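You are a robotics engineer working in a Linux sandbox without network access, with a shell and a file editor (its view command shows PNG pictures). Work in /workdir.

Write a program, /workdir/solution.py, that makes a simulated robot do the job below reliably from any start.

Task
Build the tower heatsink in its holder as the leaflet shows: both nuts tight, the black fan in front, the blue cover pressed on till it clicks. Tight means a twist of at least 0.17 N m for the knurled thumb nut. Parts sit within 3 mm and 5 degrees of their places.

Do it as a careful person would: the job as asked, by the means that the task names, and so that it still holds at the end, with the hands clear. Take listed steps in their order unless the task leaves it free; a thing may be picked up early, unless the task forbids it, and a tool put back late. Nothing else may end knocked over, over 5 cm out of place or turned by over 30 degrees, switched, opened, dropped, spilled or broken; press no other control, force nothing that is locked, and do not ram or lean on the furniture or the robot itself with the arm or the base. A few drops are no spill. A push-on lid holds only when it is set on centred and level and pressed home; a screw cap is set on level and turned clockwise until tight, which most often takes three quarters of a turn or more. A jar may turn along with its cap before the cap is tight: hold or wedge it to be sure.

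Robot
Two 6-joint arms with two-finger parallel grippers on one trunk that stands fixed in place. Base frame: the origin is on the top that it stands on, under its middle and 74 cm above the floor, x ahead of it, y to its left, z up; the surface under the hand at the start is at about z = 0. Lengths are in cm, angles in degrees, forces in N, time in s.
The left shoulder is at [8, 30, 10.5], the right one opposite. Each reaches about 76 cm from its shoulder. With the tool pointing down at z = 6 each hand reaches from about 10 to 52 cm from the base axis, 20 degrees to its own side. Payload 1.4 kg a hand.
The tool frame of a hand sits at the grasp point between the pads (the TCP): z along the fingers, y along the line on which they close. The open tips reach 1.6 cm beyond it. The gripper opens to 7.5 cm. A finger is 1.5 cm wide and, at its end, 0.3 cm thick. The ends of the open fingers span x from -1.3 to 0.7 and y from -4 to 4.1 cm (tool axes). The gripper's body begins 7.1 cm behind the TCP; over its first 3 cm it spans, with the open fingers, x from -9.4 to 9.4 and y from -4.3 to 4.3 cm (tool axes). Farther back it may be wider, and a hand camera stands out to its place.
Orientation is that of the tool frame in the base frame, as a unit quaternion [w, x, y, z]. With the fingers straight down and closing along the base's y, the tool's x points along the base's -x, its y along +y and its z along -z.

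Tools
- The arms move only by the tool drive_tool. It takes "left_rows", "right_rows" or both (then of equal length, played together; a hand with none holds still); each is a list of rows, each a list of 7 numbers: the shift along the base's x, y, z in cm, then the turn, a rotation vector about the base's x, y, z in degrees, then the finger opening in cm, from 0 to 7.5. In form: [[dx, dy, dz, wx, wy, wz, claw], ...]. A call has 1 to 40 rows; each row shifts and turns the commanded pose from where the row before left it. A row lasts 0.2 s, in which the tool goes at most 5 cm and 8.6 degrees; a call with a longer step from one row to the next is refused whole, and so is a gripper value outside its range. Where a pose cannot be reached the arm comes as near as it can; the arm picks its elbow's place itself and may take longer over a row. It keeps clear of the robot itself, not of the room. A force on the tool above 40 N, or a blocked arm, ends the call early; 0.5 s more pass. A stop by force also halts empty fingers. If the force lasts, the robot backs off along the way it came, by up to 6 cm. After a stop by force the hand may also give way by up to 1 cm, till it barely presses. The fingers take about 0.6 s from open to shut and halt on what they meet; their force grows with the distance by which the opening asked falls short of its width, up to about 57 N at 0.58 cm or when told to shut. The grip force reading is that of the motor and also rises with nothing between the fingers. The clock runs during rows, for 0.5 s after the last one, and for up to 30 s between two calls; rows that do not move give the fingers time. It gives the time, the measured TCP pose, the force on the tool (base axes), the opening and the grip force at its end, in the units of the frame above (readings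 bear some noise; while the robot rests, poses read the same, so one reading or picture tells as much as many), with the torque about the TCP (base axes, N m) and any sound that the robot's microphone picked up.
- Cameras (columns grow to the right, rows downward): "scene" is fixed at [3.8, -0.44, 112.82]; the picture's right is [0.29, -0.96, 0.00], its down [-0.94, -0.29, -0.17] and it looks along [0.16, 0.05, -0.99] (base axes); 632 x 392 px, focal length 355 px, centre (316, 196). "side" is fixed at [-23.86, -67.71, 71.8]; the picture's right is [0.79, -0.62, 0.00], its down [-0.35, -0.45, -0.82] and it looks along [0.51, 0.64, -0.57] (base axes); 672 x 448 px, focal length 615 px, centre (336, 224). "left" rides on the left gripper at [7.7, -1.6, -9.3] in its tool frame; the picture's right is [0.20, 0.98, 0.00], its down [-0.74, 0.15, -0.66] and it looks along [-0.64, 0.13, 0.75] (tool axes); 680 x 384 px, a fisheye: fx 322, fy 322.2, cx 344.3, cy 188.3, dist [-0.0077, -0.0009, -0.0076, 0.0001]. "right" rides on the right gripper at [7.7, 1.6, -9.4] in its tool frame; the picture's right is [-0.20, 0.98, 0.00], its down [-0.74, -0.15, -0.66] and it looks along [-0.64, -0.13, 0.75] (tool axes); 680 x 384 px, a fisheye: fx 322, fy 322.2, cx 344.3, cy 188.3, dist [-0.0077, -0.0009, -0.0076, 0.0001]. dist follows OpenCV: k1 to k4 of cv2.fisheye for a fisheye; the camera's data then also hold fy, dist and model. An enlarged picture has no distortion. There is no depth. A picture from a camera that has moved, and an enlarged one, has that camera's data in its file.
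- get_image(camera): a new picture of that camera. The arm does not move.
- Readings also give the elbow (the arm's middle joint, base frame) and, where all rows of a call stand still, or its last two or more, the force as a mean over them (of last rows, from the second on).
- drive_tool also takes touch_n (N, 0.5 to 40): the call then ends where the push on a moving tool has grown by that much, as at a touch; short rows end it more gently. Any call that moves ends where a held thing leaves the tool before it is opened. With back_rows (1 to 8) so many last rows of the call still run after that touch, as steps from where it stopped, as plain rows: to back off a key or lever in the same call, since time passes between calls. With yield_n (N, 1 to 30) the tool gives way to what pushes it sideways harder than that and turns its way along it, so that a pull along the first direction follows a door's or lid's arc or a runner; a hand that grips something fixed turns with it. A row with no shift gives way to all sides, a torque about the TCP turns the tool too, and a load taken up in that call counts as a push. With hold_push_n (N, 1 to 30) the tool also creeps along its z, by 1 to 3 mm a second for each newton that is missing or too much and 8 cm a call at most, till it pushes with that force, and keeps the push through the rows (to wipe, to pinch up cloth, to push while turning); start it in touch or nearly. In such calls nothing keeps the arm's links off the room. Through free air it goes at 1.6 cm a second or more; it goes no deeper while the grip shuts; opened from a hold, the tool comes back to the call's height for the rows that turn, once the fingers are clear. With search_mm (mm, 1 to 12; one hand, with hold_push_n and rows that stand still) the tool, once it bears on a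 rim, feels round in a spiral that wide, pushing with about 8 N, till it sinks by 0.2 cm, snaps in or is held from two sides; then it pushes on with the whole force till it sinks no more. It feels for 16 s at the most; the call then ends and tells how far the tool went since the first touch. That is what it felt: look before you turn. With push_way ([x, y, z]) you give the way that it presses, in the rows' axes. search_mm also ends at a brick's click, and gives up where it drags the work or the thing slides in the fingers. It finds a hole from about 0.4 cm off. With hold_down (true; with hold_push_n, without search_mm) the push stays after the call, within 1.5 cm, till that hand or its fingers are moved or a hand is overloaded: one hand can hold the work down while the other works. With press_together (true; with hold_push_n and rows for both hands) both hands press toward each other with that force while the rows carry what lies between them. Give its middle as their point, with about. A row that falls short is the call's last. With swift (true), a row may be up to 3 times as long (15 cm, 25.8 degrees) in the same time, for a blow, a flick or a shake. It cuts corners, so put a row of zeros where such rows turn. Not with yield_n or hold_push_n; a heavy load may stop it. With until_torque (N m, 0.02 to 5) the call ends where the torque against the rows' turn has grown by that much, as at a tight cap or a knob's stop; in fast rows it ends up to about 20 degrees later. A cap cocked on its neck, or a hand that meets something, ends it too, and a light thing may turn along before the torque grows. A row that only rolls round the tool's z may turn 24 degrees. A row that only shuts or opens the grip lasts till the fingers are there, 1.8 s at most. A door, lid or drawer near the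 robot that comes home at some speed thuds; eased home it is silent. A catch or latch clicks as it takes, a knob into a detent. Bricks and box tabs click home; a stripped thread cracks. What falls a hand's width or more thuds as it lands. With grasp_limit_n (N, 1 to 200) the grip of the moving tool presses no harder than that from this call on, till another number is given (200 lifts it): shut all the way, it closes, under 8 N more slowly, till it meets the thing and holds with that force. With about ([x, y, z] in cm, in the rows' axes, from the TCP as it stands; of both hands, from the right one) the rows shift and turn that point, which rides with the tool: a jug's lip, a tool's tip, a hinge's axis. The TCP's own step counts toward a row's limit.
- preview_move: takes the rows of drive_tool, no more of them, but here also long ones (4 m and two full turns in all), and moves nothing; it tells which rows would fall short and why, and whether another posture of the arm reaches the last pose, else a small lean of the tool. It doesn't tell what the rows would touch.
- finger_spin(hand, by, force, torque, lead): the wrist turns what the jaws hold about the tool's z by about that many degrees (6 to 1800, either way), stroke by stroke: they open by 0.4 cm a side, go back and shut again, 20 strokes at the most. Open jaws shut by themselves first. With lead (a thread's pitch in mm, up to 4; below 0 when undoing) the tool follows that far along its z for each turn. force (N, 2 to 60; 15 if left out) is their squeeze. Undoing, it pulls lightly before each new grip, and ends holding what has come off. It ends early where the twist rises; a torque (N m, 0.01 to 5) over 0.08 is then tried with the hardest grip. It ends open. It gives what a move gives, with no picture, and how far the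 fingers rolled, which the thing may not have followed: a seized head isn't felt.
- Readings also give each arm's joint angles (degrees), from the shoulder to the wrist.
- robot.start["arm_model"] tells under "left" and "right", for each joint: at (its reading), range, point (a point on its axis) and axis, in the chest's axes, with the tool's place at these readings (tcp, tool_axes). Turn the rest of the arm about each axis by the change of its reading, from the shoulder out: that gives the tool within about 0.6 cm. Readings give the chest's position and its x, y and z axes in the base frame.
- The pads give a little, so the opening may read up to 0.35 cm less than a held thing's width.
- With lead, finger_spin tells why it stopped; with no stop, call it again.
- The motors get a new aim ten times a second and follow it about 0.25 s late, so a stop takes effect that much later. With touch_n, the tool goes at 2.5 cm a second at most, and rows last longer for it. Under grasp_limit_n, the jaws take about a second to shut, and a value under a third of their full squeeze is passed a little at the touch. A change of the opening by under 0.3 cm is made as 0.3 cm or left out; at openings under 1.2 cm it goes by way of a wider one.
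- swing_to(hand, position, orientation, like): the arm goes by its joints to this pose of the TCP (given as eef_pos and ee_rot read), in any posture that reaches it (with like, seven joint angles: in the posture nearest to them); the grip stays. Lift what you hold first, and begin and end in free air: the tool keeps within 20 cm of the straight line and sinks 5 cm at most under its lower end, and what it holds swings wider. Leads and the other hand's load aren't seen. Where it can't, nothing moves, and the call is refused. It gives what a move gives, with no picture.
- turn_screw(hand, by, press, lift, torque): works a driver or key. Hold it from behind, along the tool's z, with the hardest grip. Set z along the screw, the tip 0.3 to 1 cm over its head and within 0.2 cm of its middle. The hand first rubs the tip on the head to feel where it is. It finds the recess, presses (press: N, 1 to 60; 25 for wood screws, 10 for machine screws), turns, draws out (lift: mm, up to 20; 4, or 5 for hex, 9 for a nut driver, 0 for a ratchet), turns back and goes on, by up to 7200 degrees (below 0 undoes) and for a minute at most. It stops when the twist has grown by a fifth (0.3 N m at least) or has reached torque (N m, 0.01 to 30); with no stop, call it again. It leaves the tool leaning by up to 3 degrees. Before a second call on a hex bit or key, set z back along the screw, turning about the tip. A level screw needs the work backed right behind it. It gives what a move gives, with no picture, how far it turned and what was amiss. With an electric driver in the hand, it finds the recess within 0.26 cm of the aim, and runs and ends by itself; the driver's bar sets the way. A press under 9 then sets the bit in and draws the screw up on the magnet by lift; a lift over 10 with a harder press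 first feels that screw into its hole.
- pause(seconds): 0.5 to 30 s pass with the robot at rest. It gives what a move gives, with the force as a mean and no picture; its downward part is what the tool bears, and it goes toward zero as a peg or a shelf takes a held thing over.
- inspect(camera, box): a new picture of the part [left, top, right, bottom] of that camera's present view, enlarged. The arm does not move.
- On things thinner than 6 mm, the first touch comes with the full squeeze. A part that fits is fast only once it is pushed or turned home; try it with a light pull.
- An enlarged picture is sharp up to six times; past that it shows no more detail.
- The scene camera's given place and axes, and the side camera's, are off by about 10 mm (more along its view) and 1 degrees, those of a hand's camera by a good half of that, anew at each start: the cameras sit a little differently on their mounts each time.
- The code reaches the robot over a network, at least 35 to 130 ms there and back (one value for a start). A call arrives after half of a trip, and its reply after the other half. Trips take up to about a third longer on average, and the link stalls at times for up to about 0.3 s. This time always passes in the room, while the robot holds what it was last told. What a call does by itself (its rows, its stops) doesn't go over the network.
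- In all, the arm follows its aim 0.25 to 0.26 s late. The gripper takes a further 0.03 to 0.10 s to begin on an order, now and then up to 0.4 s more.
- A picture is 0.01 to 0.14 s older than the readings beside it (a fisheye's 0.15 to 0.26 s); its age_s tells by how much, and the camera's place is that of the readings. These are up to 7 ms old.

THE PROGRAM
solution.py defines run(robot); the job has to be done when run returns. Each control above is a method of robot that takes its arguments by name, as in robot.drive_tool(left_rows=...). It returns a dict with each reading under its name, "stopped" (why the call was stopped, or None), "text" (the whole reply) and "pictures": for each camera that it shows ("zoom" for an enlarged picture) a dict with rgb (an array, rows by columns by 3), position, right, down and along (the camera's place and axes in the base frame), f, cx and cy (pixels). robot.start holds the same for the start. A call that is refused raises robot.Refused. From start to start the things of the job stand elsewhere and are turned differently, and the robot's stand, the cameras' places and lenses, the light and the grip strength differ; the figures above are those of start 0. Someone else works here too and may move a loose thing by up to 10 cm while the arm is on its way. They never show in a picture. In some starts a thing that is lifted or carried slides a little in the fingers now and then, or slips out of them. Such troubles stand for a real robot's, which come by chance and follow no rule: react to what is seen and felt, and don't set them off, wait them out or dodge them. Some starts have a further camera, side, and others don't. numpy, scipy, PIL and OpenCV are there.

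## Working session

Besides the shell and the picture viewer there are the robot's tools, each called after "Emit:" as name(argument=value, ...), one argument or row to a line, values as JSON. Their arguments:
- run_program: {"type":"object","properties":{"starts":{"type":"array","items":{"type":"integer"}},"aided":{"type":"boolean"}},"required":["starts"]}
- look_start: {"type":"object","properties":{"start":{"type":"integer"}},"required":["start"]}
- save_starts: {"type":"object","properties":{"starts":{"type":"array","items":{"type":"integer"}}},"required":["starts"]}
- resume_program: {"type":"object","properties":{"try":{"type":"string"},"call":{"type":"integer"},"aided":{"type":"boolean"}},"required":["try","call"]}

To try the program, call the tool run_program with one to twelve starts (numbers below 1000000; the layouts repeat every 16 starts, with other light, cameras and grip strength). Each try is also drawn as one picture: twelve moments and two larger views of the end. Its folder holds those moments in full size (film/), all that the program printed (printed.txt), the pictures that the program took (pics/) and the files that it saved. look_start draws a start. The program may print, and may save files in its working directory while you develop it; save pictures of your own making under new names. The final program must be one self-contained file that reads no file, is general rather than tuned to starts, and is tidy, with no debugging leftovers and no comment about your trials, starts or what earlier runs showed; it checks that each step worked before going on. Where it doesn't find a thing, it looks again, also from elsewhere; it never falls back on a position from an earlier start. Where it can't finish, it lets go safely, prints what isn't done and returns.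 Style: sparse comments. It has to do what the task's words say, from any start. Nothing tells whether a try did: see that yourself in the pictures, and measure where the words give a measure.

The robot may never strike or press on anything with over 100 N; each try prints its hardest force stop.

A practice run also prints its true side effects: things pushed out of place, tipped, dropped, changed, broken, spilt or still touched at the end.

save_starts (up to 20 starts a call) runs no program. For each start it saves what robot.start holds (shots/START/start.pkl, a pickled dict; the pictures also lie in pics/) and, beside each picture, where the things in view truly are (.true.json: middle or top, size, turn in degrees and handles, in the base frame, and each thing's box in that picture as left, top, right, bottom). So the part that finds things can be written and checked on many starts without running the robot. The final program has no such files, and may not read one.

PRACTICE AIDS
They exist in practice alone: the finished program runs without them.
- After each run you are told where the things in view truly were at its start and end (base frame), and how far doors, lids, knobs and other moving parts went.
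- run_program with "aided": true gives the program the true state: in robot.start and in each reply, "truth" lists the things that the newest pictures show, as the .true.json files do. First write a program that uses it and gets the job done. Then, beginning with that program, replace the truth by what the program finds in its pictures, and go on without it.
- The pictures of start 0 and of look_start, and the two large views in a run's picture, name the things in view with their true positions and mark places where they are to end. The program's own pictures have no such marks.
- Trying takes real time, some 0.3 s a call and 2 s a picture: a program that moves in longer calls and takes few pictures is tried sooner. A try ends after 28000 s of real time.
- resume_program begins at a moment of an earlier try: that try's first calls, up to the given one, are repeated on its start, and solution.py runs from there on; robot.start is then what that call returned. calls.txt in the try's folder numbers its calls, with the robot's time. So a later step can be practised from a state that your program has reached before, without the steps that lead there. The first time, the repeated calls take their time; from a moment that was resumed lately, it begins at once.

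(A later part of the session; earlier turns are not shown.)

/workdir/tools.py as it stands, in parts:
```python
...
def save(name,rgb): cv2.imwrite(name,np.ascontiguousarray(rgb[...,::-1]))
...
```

View /workdir/v/a.png

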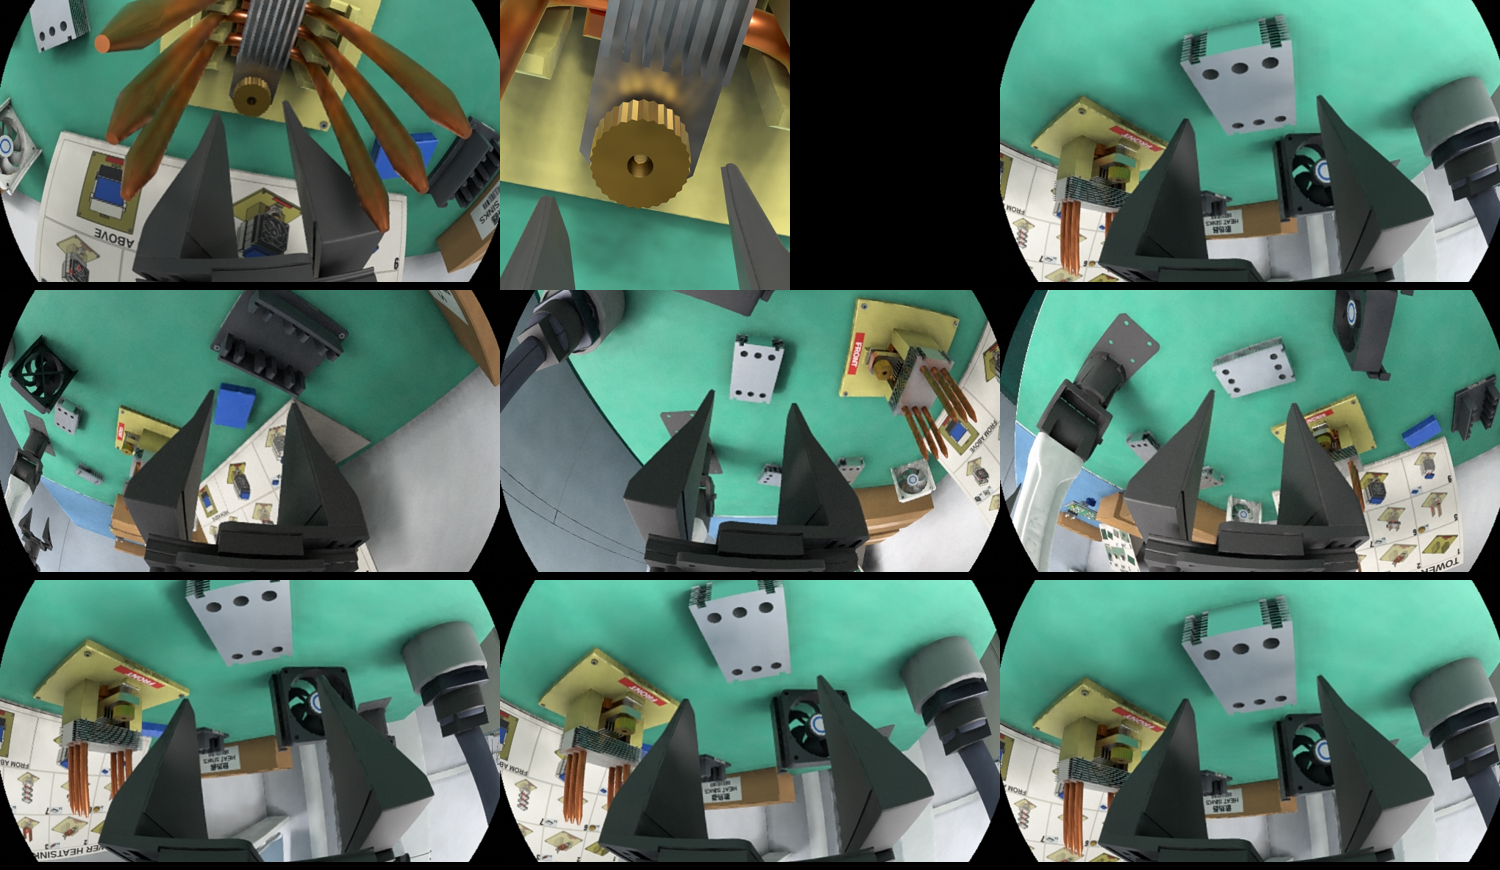

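Emit:
run_program(
  starts=[84,85,86,87,88,89],
)

```text
start 84: the program ran to its end; ended at 1600 s after 771 calls; force stops 0; side effects: none; picture: runs/075_start84/film.png
truly, at the start (base frame, cm): copper base block middle [10.8, -5.9, 1.6], turned 22.0 degrees; looped heat pipe middle [40.6, 18.5, 7.0], turned -90.0 degrees; looped heat pipe middle [44.4, 18.5, 7.0], turned -90.0 degrees; looped heat pipe middle [48.4, 18.5, 7.0], turned -90.0 degrees; clamp bar middle [30.4, 15.5, 0.9], turned 66.0 degrees; fin pack middle [21.8, -10.2, 1.0], turned 40.0 degrees; fin pack middle [25.6, -24.5, 1.0], turned -152.0 degrees; fin pack middle [41.7, -44.2, 1.0], turned 30.0 degrees; fin pack middle [60.5, -41.9, 1.0], turned 159.0 degrees; slide-on fan middle [44.2, -26.0, 4.2], turned -62.0 degrees; slide-on fan middle [35.3, -26.9, 4.2], turned -95.0 degrees; knurled thumb nut middle [30.8, 1.3, 0.7], turned -63.0 degrees; knurled thumb nut middle [25.0, 3.2, 0.7], turned 169.0 degrees; top cover middle [43.5, 6.6, 0.7], turned -63.0 degrees; carton middle [48.0, 43.5, 4.5], turned 0.0 degrees; carton middle [48.0, -59.5, 4.5], turned 0.0 degrees
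truly, at the end (base frame, cm): copper base block middle [37.0, -10.5, 2.4], turned 89.0 degrees; looped heat pipe middle [38.5, -10.5, 7.6], turned -90.0 degrees; looped heat pipe middle [37.0, -10.5, 7.6], turned -90.0 degrees; looped heat pipe middle [35.5, -10.5, 7.6], turned -90.0 degrees; clamp bar middle [37.0, -10.5, 3.1], turned -91.0 degrees; fin pack middle [37.0, -10.5, 5.8], turned 90.0 degrees; fin pack middle [37.1, -10.5, 7.8], turned -90.0 degrees; fin pack middle [37.1, -10.5, 9.8], turned -90.0 degrees; fin pack middle [37.1, -10.5, 11.8], turned -90.0 degrees; slide-on fan middle [33.7, -10.5, 8.9], turned -90.0 degrees; slide-on fan middle [40.4, -10.4, 8.9], turned 90.0 degrees; knurled thumb nut middle [32.8, -10.4, 3.7], turned -89.0 degrees; knurled thumb nut middle [41.2, -10.6, 3.7], turned 172.0 degrees; top cover middle [37.0, -10.5, 13.5], turned -90.0 degrees; carton middle [48.0, 43.5, 4.5], turned 0.0 degrees
The nut took a twist of 0.29 N m.
The nut took a twist of 0.29 N m.
The heatsink is built.

start 85: the program ran to its end; ended at 2002 s after 910 calls; force stops 0; side effects: none; picture: runs/075_start85/film.png
truly, at the start (base frame, cm): copper base block middle [28.4, 21.2, 1.6], turned 15.0 degrees; looped heat pipe middle [40.6, 18.5, 7.0], turned -90.0 degrees; looped heat pipe middle [44.4, 18.5, 7.0], turned -90.0 degrees; looped heat pipe middle [48.4, 18.5, 7.0], turned -90.0 degrees; clamp bar middle [16.1, 10.1, 0.9], turned 136.0 degrees; fin pack middle [33.0, -32.5, 1.0], turned 0.0 degrees; fin pack middle [20.6, -37.5, 1.0], turned 14.0 degrees; fin pack middle [62.2, -35.4, 1.0], turned -54.0 degrees; fin pack middle [35.9, -42.5, 1.0], turned 137.0 degrees; slide-on fan middle [46.7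, -15.3, 4.2], turned 67.0 degrees; slide-on fan middle [47.1, -36.1, 4.2], turned -93.0 degrees; knurled thumb nut middle [24.4, 3.7, 0.7], turned -83.0 degrees; knurled thumb nut middle [29.3, 5.9, 0.7], turned -110.0 degrees; top cover middle [40.1, 5.9, 0.7], turned 33.0 degrees; carton middle [48.0, 43.5, 4.5], turned 0.0 degrees; carton middle [48.0, -59.5, 4.5], turned 0.0 degrees
truly, at the end (base frame, cm): copper base block middle [37.0, -10.5, 2.4], turned -91.0 degrees; looped heat pipe middle [38.5, -10.5, 7.6], turned -90.0 degrees; looped heat pipe middle [37.0, -10.5, 7.6], turned -90.0 degrees; looped heat pipe middle [35.5, -10.5, 7.6], turned -90.0 degrees; clamp bar middle [37.1, -10.4, 3.1], turned -91.0 degrees; fin pack middle [37.0, -10.5, 5.8], turned 90.0 degrees; fin pack middle [37.0, -10.5, 7.8], turned 90.0 degrees; fin pack middle [37.0, -10.5, 11.8], turned 90.0 degrees; fin pack middle [37.0, -10.5, 9.8], turned -90.0 degrees; slide-on fan middle [33.6, -10.5, 8.9], turned -90.0 degrees; slide-on fan middle [40.3, -10.5, 8.9], turned 90.0 degrees; knurled thumb nut middle [41.2, -10.6, 3.7], turned -87.0 degrees; knurled thumb nut middle [32.8, -10.4, 3.7], turned 66.0 degrees; top cover middle [37.0, -10.5, 13.5], turned 90.0 degrees
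Setback: the base slipped out of the fingers.
The nut took a twist of 0.32 N m.
The nut took a twist of 0.30 N m.
Setback: the black fan slipped out of the fingers.
The heatsink is built.

start 86: the program ran to its end; ended at 1566 s after 746 calls; force stops 0; side effects: none; picture: runs/075_start86/film.png
truly, at the start (base frame, cm): copper base block middle [24.9, -4.5, 1.6], turned -156.0 degrees; looped heat pipe middle [40.6, 18.5, 7.0], turned -90.0 degrees; looped heat pipe middle [44.4, 18.5, 7.0], turned -90.0 degrees; looped heat pipe middle [48.4, 18.5, 7.0], turned -90.0 degrees; clamp bar middle [26.7, 15.5, 0.9], turned -97.0 degrees; fin pack middle [20.5, -32.8, 1.0], turned -55.0 degrees; fin pack middle [23.7, -46.7, 1.0], turned -26.0 degrees; fin pack middle [18.7, -16.4, 1.0], turned -144.0 degrees; fin pack middle [39.2, -41.4, 1.0], turned 161.0 degrees; slide-on fan middle [45.5, -24.5, 4.2], turned -117.0 degrees; slide-on fan middle [53.4, -37.2, 4.2], turned 88.0 degrees; knurled thumb nut middle [23.9, 4.3, 0.7], turned -84.0 degrees; knurled thumb nut middle [36.3, 7.2, 0.7], turned -71.0 degrees; top cover middle [47.9, -1.2, 0.7], turned -81.0 degrees; carton middle [48.0, 43.5, 4.5], turned 0.0 degrees; tower heatsink leaflet middle [63.0, -8.1, 13.3], turned -90.0 degrees
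truly, at the end (base frame, cm): copper base block middle [37.0, -10.5, 2.4], turned 89.0 degrees; looped heat pipe middle [38.5, -10.5, 7.6], turned -90.0 degrees; looped heat pipe middle [37.0, -10.5, 7.6], turned -90.0 degrees; looped heat pipe middle [35.5, -10.5, 7.6], turned -90.0 degrees; clamp bar middle [37.1, -10.5, 3.1], turned 89.0 degrees; fin pack middle [37.0, -10.5, 7.8], turned 90.0 degrees; fin pack middle [37.1, -10.5, 11.8], turned 90.0 degrees; fin pack middle [37.1, -10.5, 5.8], turned -90.0 degrees; fin pack middle [37.0, -10.5, 9.8], turned -90.0 degrees; slide-on fan middle [33.7, -10.5, 8.9], turned -90.0 degrees; slide-on fan middle [40.4, -10.5, 8.9], turned 90.0 degrees; knurled thumb nut middle [41.2, -10.5, 3.7], turned -73.0 degrees; knurled thumb nut middle [32.8, -10.4, 3.7], turned -166.0 degrees; top cover middle [37.0, -10.5, 13.5], turned -90.0 degrees; carton middle [48.0, -59.5, 4.5], turned 0.0 degrees
The nut took a twist of 0.32 N m.
The nut took a twist of 0.32 N m.
The heatsink is built.

start 87: the program ran to its end; ended at 1841 s after 862 calls; force stops 0; side effects: none; picture: runs/075_start87/film.png
truly, at the start (base frame, cm): copper base block middle [15.3, -6.5, 1.6], turned 46.0 degrees; looped heat pipe middle [40.6, 18.5, 7.0], turned -90.0 degrees; looped heat pipe middle [44.4, 18.5, 7.0], turned -90.0 degrees; looped heat pipe middle [48.4, 18.5, 7.0], turned -90.0 degrees; clamp bar middle [31.9, 27.8, 0.9], turned 112.0 degrees; fin pack middle [58.9, -37.7, 1.0], turned 169.0 degrees; fin pack middle [32.6, -41.4, 1.0], turned -38.0 degrees; fin pack middle [22.1, -23.6, 1.0], turned 21.0 degrees; fin pack middle [17.2, -35.1, 1.0], turned 82.0 degrees; slide-on fan middle [43.8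, -24.1, 4.2], turned -97.0 degrees; slide-on fan middle [43.1, -40.8, 4.2], turned -111.0 degrees; knurled thumb nut middle [25.9, -0.1, 0.7], turned -176.0 degrees; knurled thumb nut middle [34.1, 7.7, 0.7], turned 137.0 degrees; top cover middle [46.0, 6.2, 0.7], turned -80.0 degrees; carton middle [48.0, 43.5, 4.5], turned 0.0 degrees; carton middle [48.0, -59.5, 4.5], turned 0.0 degrees
truly, at the end (base frame, cm): copper base block middle [37.0, -10.5, 2.4], turned 89.0 degrees; looped heat pipe middle [38.5, -10.5, 7.6], turned -90.0 degrees; looped heat pipe middle [37.0, -10.5, 7.6], turned -90.0 degrees; looped heat pipe middle [35.5, -10.5, 7.6], turned -90.0 degrees; clamp bar middle [37.0, -10.5, 3.1], turned 89.0 degrees; fin pack middle [36.9, -10.5, 9.8], turned -90.0 degrees; fin pack middle [37.0, -10.5, 7.8], turned 90.0 degrees; fin pack middle [37.0, -10.5, 5.8], turned -90.0 degrees; fin pack middle [36.9, -10.5, 11.8], turned 90.0 degrees; slide-on fan middle [33.6, -10.6, 8.9], turned -90.0 degrees; slide-on fan middle [40.3, -10.5, 8.9], turned 90.0 degrees; knurled thumb nut middle [32.8, -10.5, 3.7], turned 178.0 degrees; knurled thumb nut middle [41.2, -10.6, 3.7], turned -17.0 degrees; top cover middle [37.0, -10.5, 13.5], turned -90.0 degrees; carton middle [48.0, 43.5, 4.5], turned 0.0 degrees; carton middle [48.0, -59.5, 4.5], turned 0.0 degrees
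The nut took a twist of 0.28 N m.
The nut took a twist of 0.30 N m.
Setback: the pack slipped out of the fingers.
Setback: the pack slipped out of the fingers.
The heatsink is built.

start 88: the program ran to its end; ended at 1682 s after 785 calls; force stops 0; side effects: none; picture: runs/075_start88/film.png
truly, at the start (base frame, cm): copper base block middle [24.1, 18.0, 1.6], turned -114.0 degrees; looped heat pipe middle [40.6, 18.5, 7.0], turned -90.0 degrees; looped heat pipe middle [44.4, 18.5, 7.0], turned -90.0 degrees; looped heat pipe middle [48.4, 18.5, 7.0], turned -90.0 degrees; clamp bar middle [46.6, 28.1, 0.9], turned -85.0 degrees; fin pack middle [22.0, -28.4, 1.0], turned 88.0 degrees; fin pack middle [19.3, -12.2, 1.0], turned -75.0 degrees; fin pack middle [35.7, -25.9, 1.0], turned 80.0 degrees; fin pack middle [34.5, -38.5, 1.0], turned -155.0 degrees; slide-on fan middle [43.7, -26.7, 4.2], turned -76.0 degrees; slide-on fan middle [50.7, -39.4, 4.2], turned -101.0 degrees; knurled thumb nut middle [25.3, 1.3, 0.7], turned -65.0 degrees; knurled thumb nut middle [41.1, -0.3, 0.7], turned -12.0 degrees; top cover middle [41.5, 6.7, 0.7], turned -140.0 degrees; carton middle [48.0, 43.5, 4.5], turned 0.0 degrees; tower heatsink leaflet middle [61.8, -9.8, 13.3], turned -91.0 degrees
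truly, at the end (base frame, cm): copper base block middle [37.0, -10.5, 2.4], turned -91.0 degrees; looped heat pipe middle [38.5, -10.5, 7.6], turned -90.0 degrees; looped heat pipe middle [37.0, -10.5, 7.6], turned -90.0 degrees; looped heat pipe middle [35.5, -10.5, 7.6], turned -90.0 degrees; clamp bar middle [36.9, -10.5, 3.1], turned 89.0 degrees; fin pack middle [37.0, -10.5, 9.8], turned 90.0 degrees; fin pack middle [37.0, -10.5, 7.8], turned -90.0 degrees; fin pack middle [37.0, -10.5, 5.8], turned 90.0 degrees; fin pack middle [37.0, -10.5, 11.8], turned -90.0 degrees; slide-on fan middle [33.6, -10.6, 8.9], turned -90.0 degrees; slide-on fan middle [40.3, -10.6, 8.9], turned 90.0 degrees; knurled thumb nut middle [41.2, -10.6, 3.7], turned -66.0 degrees; knurled thumb nut middle [32.8, -10.4, 3.7], turned -42.0 degrees; top cover middle [37.0, -10.5, 13.5], turned -90.0 degrees; carton middle [48.0, -59.5, 4.5], turned 0.0 degrees; carton middle [48.0, 43.5, 4.5], turned 0.0 degrees
Setback: the base slipped out of the fingers.
The nut took a twist of 0.29 N m.
The nut took a twist of 0.33 N m.
The heatsink is built.

start 89: the program ran to its end; ended at 1616 s after 776 calls; force stops 0; side effects: none; picture: runs/075_start89/film.png
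truly, at the start (base frame, cm): copper base block middle [27.1, 18.7, 1.6], turned 75.0 degrees; looped heat pipe middle [40.6, 18.5, 7.0], turned -90.0 degrees; looped heat pipe middle [44.4, 18.5, 7.0], turned -90.0 degrees; looped heat pipe middle [48.4, 18.5, 7.0], turned -90.0 degrees; clamp bar middle [15.1, -8.2, 0.9], turned 147.0 degrees; fin pack middle [19.9, -20.7, 1.0], turned -85.0 degrees; fin pack middle [21.7, -37.4, 1.0], turned -6.0 degrees; fin pack middle [30.2, -25.3, 1.0], turned 20.0 degrees; fin pack middle [33.2, -35.9, 1.0], turned -107.0 degrees; slide-on fan middle [48.4, -18.9, 4.2], turned -104.0 degrees; slide-on fan middle [44.7, -31.8, 4.2], turned -33.0 degrees; knurled thumb nut middle [25.5, 1.0, 0.7], turned 124.0 degrees; knurled thumb nut middle [32.6, 1.4, 0.7], turned -85.0 degrees; top cover middle [46.5, 3.9, 0.7], turned -63.0 degrees; carton middle [48.0, 43.5, 4.5], turned 0.0 degrees; carton middle [48.0, -59.5, 4.5], turned 0.0 degrees
truly, at the end (base frame, cm): copper base block middle [37.0, -10.5, 2.4], turned 89.0 degrees; looped heat pipe middle [38.5, -10.5, 7.6], turned -90.0 degrees; looped heat pipe middle [37.0, -10.5, 7.6], turned -90.0 degrees; looped heat pipe middle [35.5, -10.5, 7.6], turned -90.0 degrees; clamp bar middle [37.1, -10.5, 3.1], turned 89.0 degrees; fin pack middle [37.0, -10.5, 7.8], turned -90.0 degrees; fin pack middle [37.1, -10.5, 11.8], turned -90.0 degrees; fin pack middle [37.0, -10.5, 5.8], turned 90.0 degrees; fin pack middle [37.0, -10.5, 9.8], turned 90.0 degrees; slide-on fan middle [33.7, -10.5, 8.9], turned -90.0 degrees; slide-on fan middle [40.4, -10.5, 8.9], turned 90.0 degrees; knurled thumb nut middle [41.2, -10.6, 3.7], turned 118.0 degrees; knurled thumb nut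 middle [32.8, -10.5, 3.7], turned 20.0 degrees; top cover middle [37.0, -10.5, 13.5], turned -90.0 degrees; carton middle [48.0, -59.5, 4.5], turned 0.0 degrees; carton middle [48.0, 43.5, 4.5], turned 0.0 degrees
The nut took a twist of 0.32 N m.
The nut took a twist of 0.29 N m.
The heatsink is built.
```

```bash
cd /workdir; python3 - <<'E'
from PIL import Image, ImageDraw
import glob, numpy as np, json
ds=sorted(glob.glob('runs/07[45]_*'))
W=Image.new('RGB',(6*250,2*250))
for i,d in enumerate(ds):
    f=sorted(glob.glob(d+'/film/*.png'))[-1]; im=Image.open(f).convert('RGB'); a=np.asarray(im).astype(int)
    import cv2
    m=((a[...,2]-a[...,0]>60)&(a[...,2]-a[...,1]>45)).astype(np.float32); m[:, int(a.shape[1]*.8):]=0; m[:,:int(a.shape[1]*.25)]=0; m[int(a.shape[0]*.7):]=0
    y,x=np.unravel_index(cv2.blur(m,(15,15)).argmax(),m.shape)
    c=im.crop((x-50,y-40,x+50,y+60)).resize((250,250),Image.LANCZOS); ImageDraw.Draw(c).text((3,3),d[-7:],fill='red'); W.paste(c,(i%6*250,i//6*250))
W.save('v/b.png')
E
for s in 074_start79 074_start80 075_start85 075_start88; do echo $s; sed -n '44,100p' runs/$s/calls.txt | awk '{printf "%s:%s:%s ", $1,$2,substr($4,1,3)}'; echo; ls runs/$s/pics | grep -v json | sed -n '25,48p' | tr '\n' ' '; echo; done
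```

```text
074_start79
44:91.8:dri 45:93.0:dri 46:97.2:dri 47:98.1:dri 48:98.2:get 49:100.9:dri 50:100.9:get 51:103.2:dri 52:104.3:dri 53:106.3:dri 54:107.5:dri 55:109.1:dri 56:111.1:dri 57:111.1:get 58:113.9:dri 59:115.3:dri 60:117.0:dri 61:117.2:get 62:117.2:ins 63:117.2:ins 64:117.3:ins 65:117.4:ins 66:117.4:ins 67:117.5:ins 68:125.5:dri 69:125.5:get 70:125.6:ins 71:125.7:ins 72:125.7:ins 73:125.8:ins 74:125.8:ins 75:125.9:ins 76:134.4:dri 77:134.4:get 78:134.5:ins 79:138.1:dri 80:138.1:get 81:138.2:ins 82:168.2:pre 83:170.9:dri 84:171.9:dri 85:171.9:get 86:174.6:dri 87:174.7:get 88:176.8:dri 89:177.9:dri 90:180.1:dri 91:181.2:dri 92:183.3:dri 93:183.3:get 94:190.7:dri 95:191.8:dri 96:194.6:dri 97:196.6:dri 98:198.4:dri 99:198.4:get 100:200.3:dri 
052_right.png 060_left.png 062_left.png 071_left.png 076_scene.png 077_zoom.png 078_zoom.png 079_zoom.png 080_zoom.png 081_zoom.png 082_zoom.png 085_scene.png 086_zoom.png 087_zoom.png 088_zoom.png 089_zoom.png 090_zoom.png 091_zoom.png 094_left.png 095_zoom.png 097_left.png 098_zoom.png 103_left.png 105_left.png 
074_start80
44:95.6:dri 45:101.8:dri 46:102.8:dri 47:102.8:get 48:105.5:dri 49:105.5:get 50:107.5:dri 51:109.9:dri 52:111.1:dri 53:113.0:dri 54:113.1:get 55:115.8:dri 56:117.2:dri 57:119.2:dri 58:119.2:get 59:119.3:ins 60:119.3:ins 61:119.4:ins 62:119.4:ins 63:119.5:ins 64:119.5:ins 65:129.4:dri 66:129.4:get 67:129.5:ins 68:135.6:dri 69:135.7:get 70:135.7:ins 71:169.9:dri 72:169.9:get 73:170.0:ins 74:170.1:ins 75:170.1:ins 76:170.2:ins 77:170.2:ins 78:170.3:ins 79:183.8:dri 80:183.9:get 81:183.9:ins 82:190.1:dri 83:190.1:get 84:190.2:ins 85:225.1:dri 86:226.1:dri 87:226.2:get 88:229.0:dri 89:229.1:get 90:230.6:dri 91:233.0:dri 92:234.2:dri 93:236.1:dri 94:236.2:get 95:240.3:dri 96:241.5:dri 97:242.6:dri 98:242.7:get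 99:242.8:ins 100:247.2:dri 
052_right.png 059_left.png 061_left.png 067_left.png 072_scene.png 073_zoom.png 074_zoom.png 075_zoom.png 076_zoom.png 077_zoom.png 078_zoom.png 081_left.png 082_zoom.png 084_left.png 085_zoom.png 088_scene.png 089_zoom.png 090_zoom.png 091_zoom.png 092_zoom.png 093_zoom.png 094_zoom.png 097_left.png 098_zoom.png 
075_start85
44:97.7:dri 45:101.8:dri 46:102.8:dri 47:102.9:get 48:105.8:dri 49:105.9:get 50:108.0:dri 51:110.4:dri 52:112.1:dri 53:114.1:dri 54:114.2:get 55:117.9:dri 56:119.3:dri 57:121.3:dri 58:121.4:get 59:121.5:ins 60:121.6:ins 61:121.7:ins 62:121.8:ins 63:121.8:ins 64:121.9:ins 65:132.1:dri 66:132.2:get 67:132.3:ins 68:132.4:ins 69:132.5:ins 70:132.6:ins 71:132.7:ins 72:132.8:ins 73:144.5:dri 74:144.6:get 75:144.7:ins 76:148.0:dri 77:148.1:get 78:148.2:ins 79:161.5:dri 80:162.4:dri 81:162.5:get 82:165.4:dri 83:165.5:get 84:167.6:dri 85:170.0:dri 86:171.2:dri 87:173.2:dri 88:173.3:get 89:178.8:dri 90:180.0:dri 91:180.1:get 92:180.2:ins 93:184.9:dri 94:186.1:dri 95:187.3:dri 96:187.3:get 97:187.5:ins 98:191.2:dri 99:192.8:dri 100:194.2:dri 
052_right.png 059_left.png 061_left.png 068_left.png 073_scene.png 074_zoom.png 075_zoom.png 076_zoom.png 077_zoom.png 078_zoom.png 079_zoom.png 082_scene.png 083_zoom.png 084_zoom.png 085_zoom.png 086_zoom.png 087_zoom.png 088_zoom.png 091_left.png 092_zoom.png 094_left.png 095_zoom.png 099_left.png 101_left.png 
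075_start88
44:97.7:dri 45:104.5:dri 46:105.5:dri 47:105.7:get 48:108.6:dri 49:108.7:get 50:110.4:dri 51:111.6:dri 52:114.0:dri 53:115.3:dri 54:117.3:dri 55:117.5:get 56:120.1:dri 57:121.5:dri 58:123.6:dri 59:123.7:get 60:123.9:ins 61:124.0:ins 62:124.2:ins 63:124.3:ins 64:124.4:ins 65:124.6:ins 66:132.3:dri 67:132.5:get 68:132.6:ins 69:135.4:dri 70:135.5:get 71:135.6:ins 72:172.1:dri 73:172.2:get 74:172.3:ins 75:172.5:ins 76:172.7:ins 77:172.8:ins 78:173.0:ins 79:173.1:ins 80:185.2:dri 81:185.3:get 82:185.5:ins 83:188.2:dri 84:188.3:get 85:188.5:ins 86:219.9:dri 87:220.9:dri 88:221.1:get 89:223.8:dri 90:224.0:get 91:225.5:dri 92:227.9:dri 93:229.2:dri 94:231.2:dri 95:231.4:get 96:235.9:dri 97:237.2:dri 98:237.3:get 99:237.4:ins 100:241.4:dri 
053_right.png 060_left.png 062_left.png 070_left.png 075_scene.png 076_zoom.png 077_zoom.png 078_zoom.png 079_zoom.png 080_zoom.png 081_zoom.png 084_left.png 085_zoom.png 087_left.png 088_zoom.png 091_scene.png 092_zoom.png 093_zoom.png 094_zoom.png 095_zoom.png 096_zoom.png 097_zoom.png 100_left.png 101_zoom.png 
```

View /workdir/v/b.png

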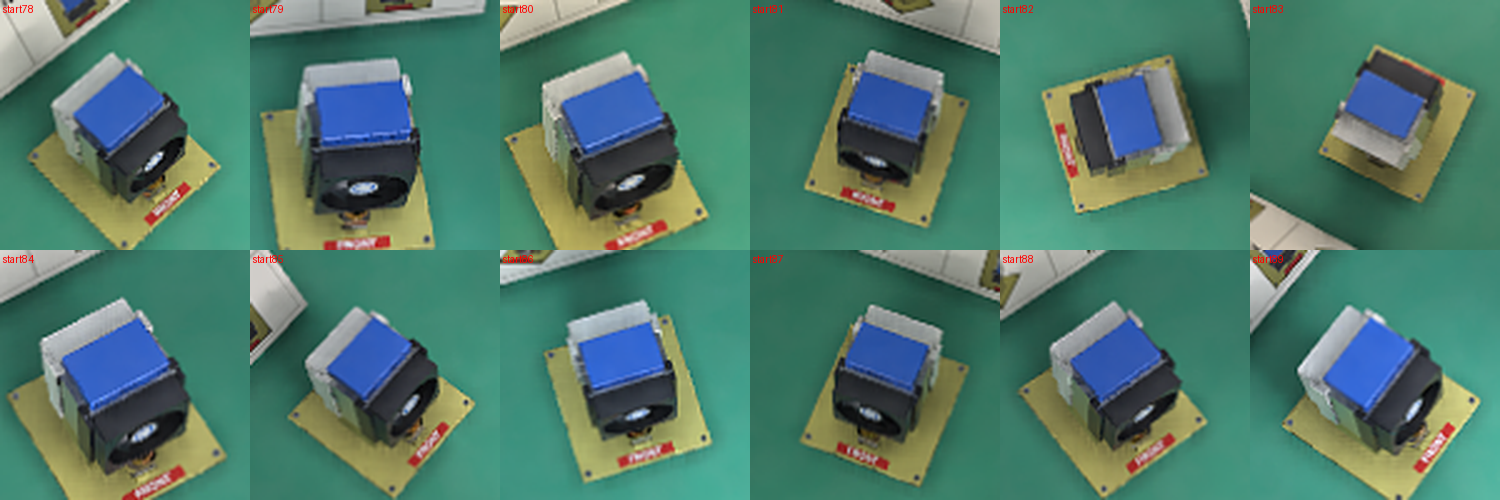

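```bash
cd /workdir; python3 - <<'E'
from PIL import Image, ImageDraw
n=[('074_start79','071_left','076_scene','094_left'),('074_start80','067_left','072_scene','097_left'),('075_start85','068_left','073_scene','091_left'),('075_start88','070_left','075_scene','100_left')]
W=Image.new('RGB',(1500,4*285))
for j,(d,*xs) in enumerate(n):
  for i,x in enumerate(xs):
    im=Image.open(f'runs/{d}/pics/{x}.png'); im.thumbnail((500,285)); W.paste(im,(i*500,j*285))
W.save('v/a.png')
E
grep -n "" runs/073_start72/moves.txt | sed -n '60,90p' | cut -c1-200
```

```text
60:# grip base 0.63 [ 0.02  0.   -0.05  0.47 -0.16 -0.02] 0.65 [ 0.03  0.01 -0.07  1.02 -0.16  0.32]
61:# fix left 0.11 0.72 [ 0.05 -0.03 -0.03  0.12 -0.08  0.06]
62:# align [-0.01 -0.09  0.09 -0.61 -0.23  0.42] 
63:63 drive t132 l n3 d[-0.04  0.03  0.24 -0.3   0.08 -0.24] c0.00  -> p[ 36.29 -10.53   4.7 ] F[ 0.2  -0.29 -2.24] M[ 0.02 -0.03  0.  ] o5.14 g57  
64:64 drive t134 l n5 d[-0.   -0.01 -0.5  -0.    0.   -0.  ] c0.00  -> p[ 36.26 -10.46   4.53] F[ 1.91 -1.68  2.87] M[ 0.11  0.02 -0.02] o5.14 g58  
65:65 drive t135 l n4 d[ 0.04 -0.1   0.55 -0.43 -0.2   0.07] c0.00  -> p[ 36.27 -10.56   4.71] F[ 0.76 -0.65 -1.95] M[-0.02 -0.02 -0.02] o5.14 g58  
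66:66 drive t137 l n5 d[-0.   -0.01 -0.5  -0.    0.   -0.  ] c0.00  -> p[ 36.32 -10.61   4.38] F[ 1.5  -1.26 -1.11] M[-0.01 -0.02 -0.04] o5.14 g58  
67:67 drive t138 l n5 d[ 0.    0.    0.66 -0.08  0.06  0.12] c0.00  -> p[ 36.39 -10.63   4.88] F[-0.11  0.23 -2.49] M[-0.01 -0.01 -0.01] o5.14 g58  
68:68 drive t140 l n5 d[-0.   -0.01 -0.5  -0.    0.   -0.  ] c0.00  -> p[ 36.35 -10.55   4.45] F[ 1.71 -1.88 -0.78] M[ 0.01 -0.01 -0.03] o5.14 g58  
69:69 drive t142 l n5 d[-0.02 -0.04  0.61 -0.14 -0.01  0.08] c0.00  -> p[ 36.4  -10.68   5.06] F[-0.58  0.74 -2.09] M[-0.05  0.   -0.04] o5.14 g58  
70:70 drive t143 l n5 d[-0.   -0.01 -0.5  -0.    0.   -0.  ] c0.00  -> p[ 36.28 -10.57   4.71] F[ 1.13 -1.2  -0.95] M[ 0.03 -0.03 -0.01] o5.14 g58  
71:71 drive t145 l n7 d[-0.   -0.02 -0.7  -0.    0.   -0.  ] c0.00  -> p[ 36.35 -10.59   4.06] F[ 0.3  -0.06 -0.91] M[ 0.02  0.02 -0.05] o5.14 g58  
72:# feed [ 0.    0.   -0.08] [ 0.03  0.04 -0.34 -0.05 -0.04 -0.01] [ 0.3  -0.06 -0.91] 0
73:72 drive t147 l n4 d[-0.   -0.01 -0.32 -0.    0.   -0.  ] c0.00 {'touch_n': 8} -> p[ 36.32 -10.61   4.01] F[-0.3  1.  -0.8] M[-0.03 -0.07  0.01] o5.14 g58 stopped in row 3 (left hand): the force on
74:# lower [ 0.01  0.02  0.02 -0.12 -0.16 -0.15] [-0.3  1.  -0.8]
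75:73 drive t148 l n2 d[0. 0. 0. 0. 0. 0.] c5.90  -> p[ 36.34 -10.6    4.02] F[ 0.18 -0.13  0.13] M[ 0.01  0.   -0.01] o5.96 g0  
76:74 drive t150 l n7 d[ 0.02  0.1   3.41  0.08 -0.08  0.02] c5.90  -> p[ 36.37 -10.53   7.18] F[-0.33  0.07 -0.79] M[-0.02  0.    0.  ] o5.96 g0  
77:# seated base 0.62 0.62 [-0.01  0.01  0.02 -0.66  0.07 -0.6 ] 
78:# CHECKPOINT step01 t=150 real=157 cpu=38 rss=308
79:# goal 3.00
80:77 drive t155 l n16 d[ -6.05  27.42   4.06 -13.4  -16.96  89.18] c5.90  -> p[30.05 16.89 11.27] F[ 0.67 -0.75  0.6 ] M[ 0.    0.   -0.01] o5.96 g0  
81:78 drive t156 l n2 d[0. 0. 0. 0. 0. 0.] c7.50  -> p[30.1  16.86 11.25] F[ 0.61 -1.14  0.54] M[0.01 0.06 0.  ] o7.51 g0  
82:# study pipe 0.72 0.72 [ 0.01  0.22  0.    0.   -0.    0.03]
83:# goal 1.72
84:80 drive t159 l n5 d[ 6.95  1.21 -3.53  0.54 -0.67  0.04] c7.50  -> p[37.02 18.26  7.86] F[-0.57  0.25  0.09] M[ 0.    0.03 -0.01] o7.51 g0  
85:81 drive t160 l n3 d[ 0.15 -0.1   0.06  0.01 -0.12 -0.36] c7.50  -> p[37.29 18.09  8.01] F[-1.73  0.23 -0.69] M[-0.02  0.02  0.01] o7.51 g0  
86:# study pipe 0.73 0.73 [-0.12 -0.    0.    0.   -0.    0.04]
87:83 drive t161 l n3 d[-0.14  0.01  0.    0.23  0.06  0.06] c7.50  -> p[37.12 18.01  7.88] F[ 0.9  -0.44  0.52] M[-0.01 -0.02  0.02] o7.51 g0  
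88:84 drive t164 l n9 d[ 3.04  0.05 -0.01  0.1  -0.13 -0.01] c7.50 {'touch_n': 12} -> p[40.02 18.18  7.85] F[-1.16  0.23 -0.46] M[ 0.01 -0.01  0.01] o7.51 g0  
89:# grasp miss [ 0.12 -0.02  0.09 -0.16 -0.22 -0.19]
90:85 drive t166 l n2 d[0. 0. 0. 0. 0. 0.] c0.00  -> p[40.14 18.12  7.96] F[-1.47  0.25  0.14] M[-0.02 -0.03  0.  ] o6.51 g58  
```

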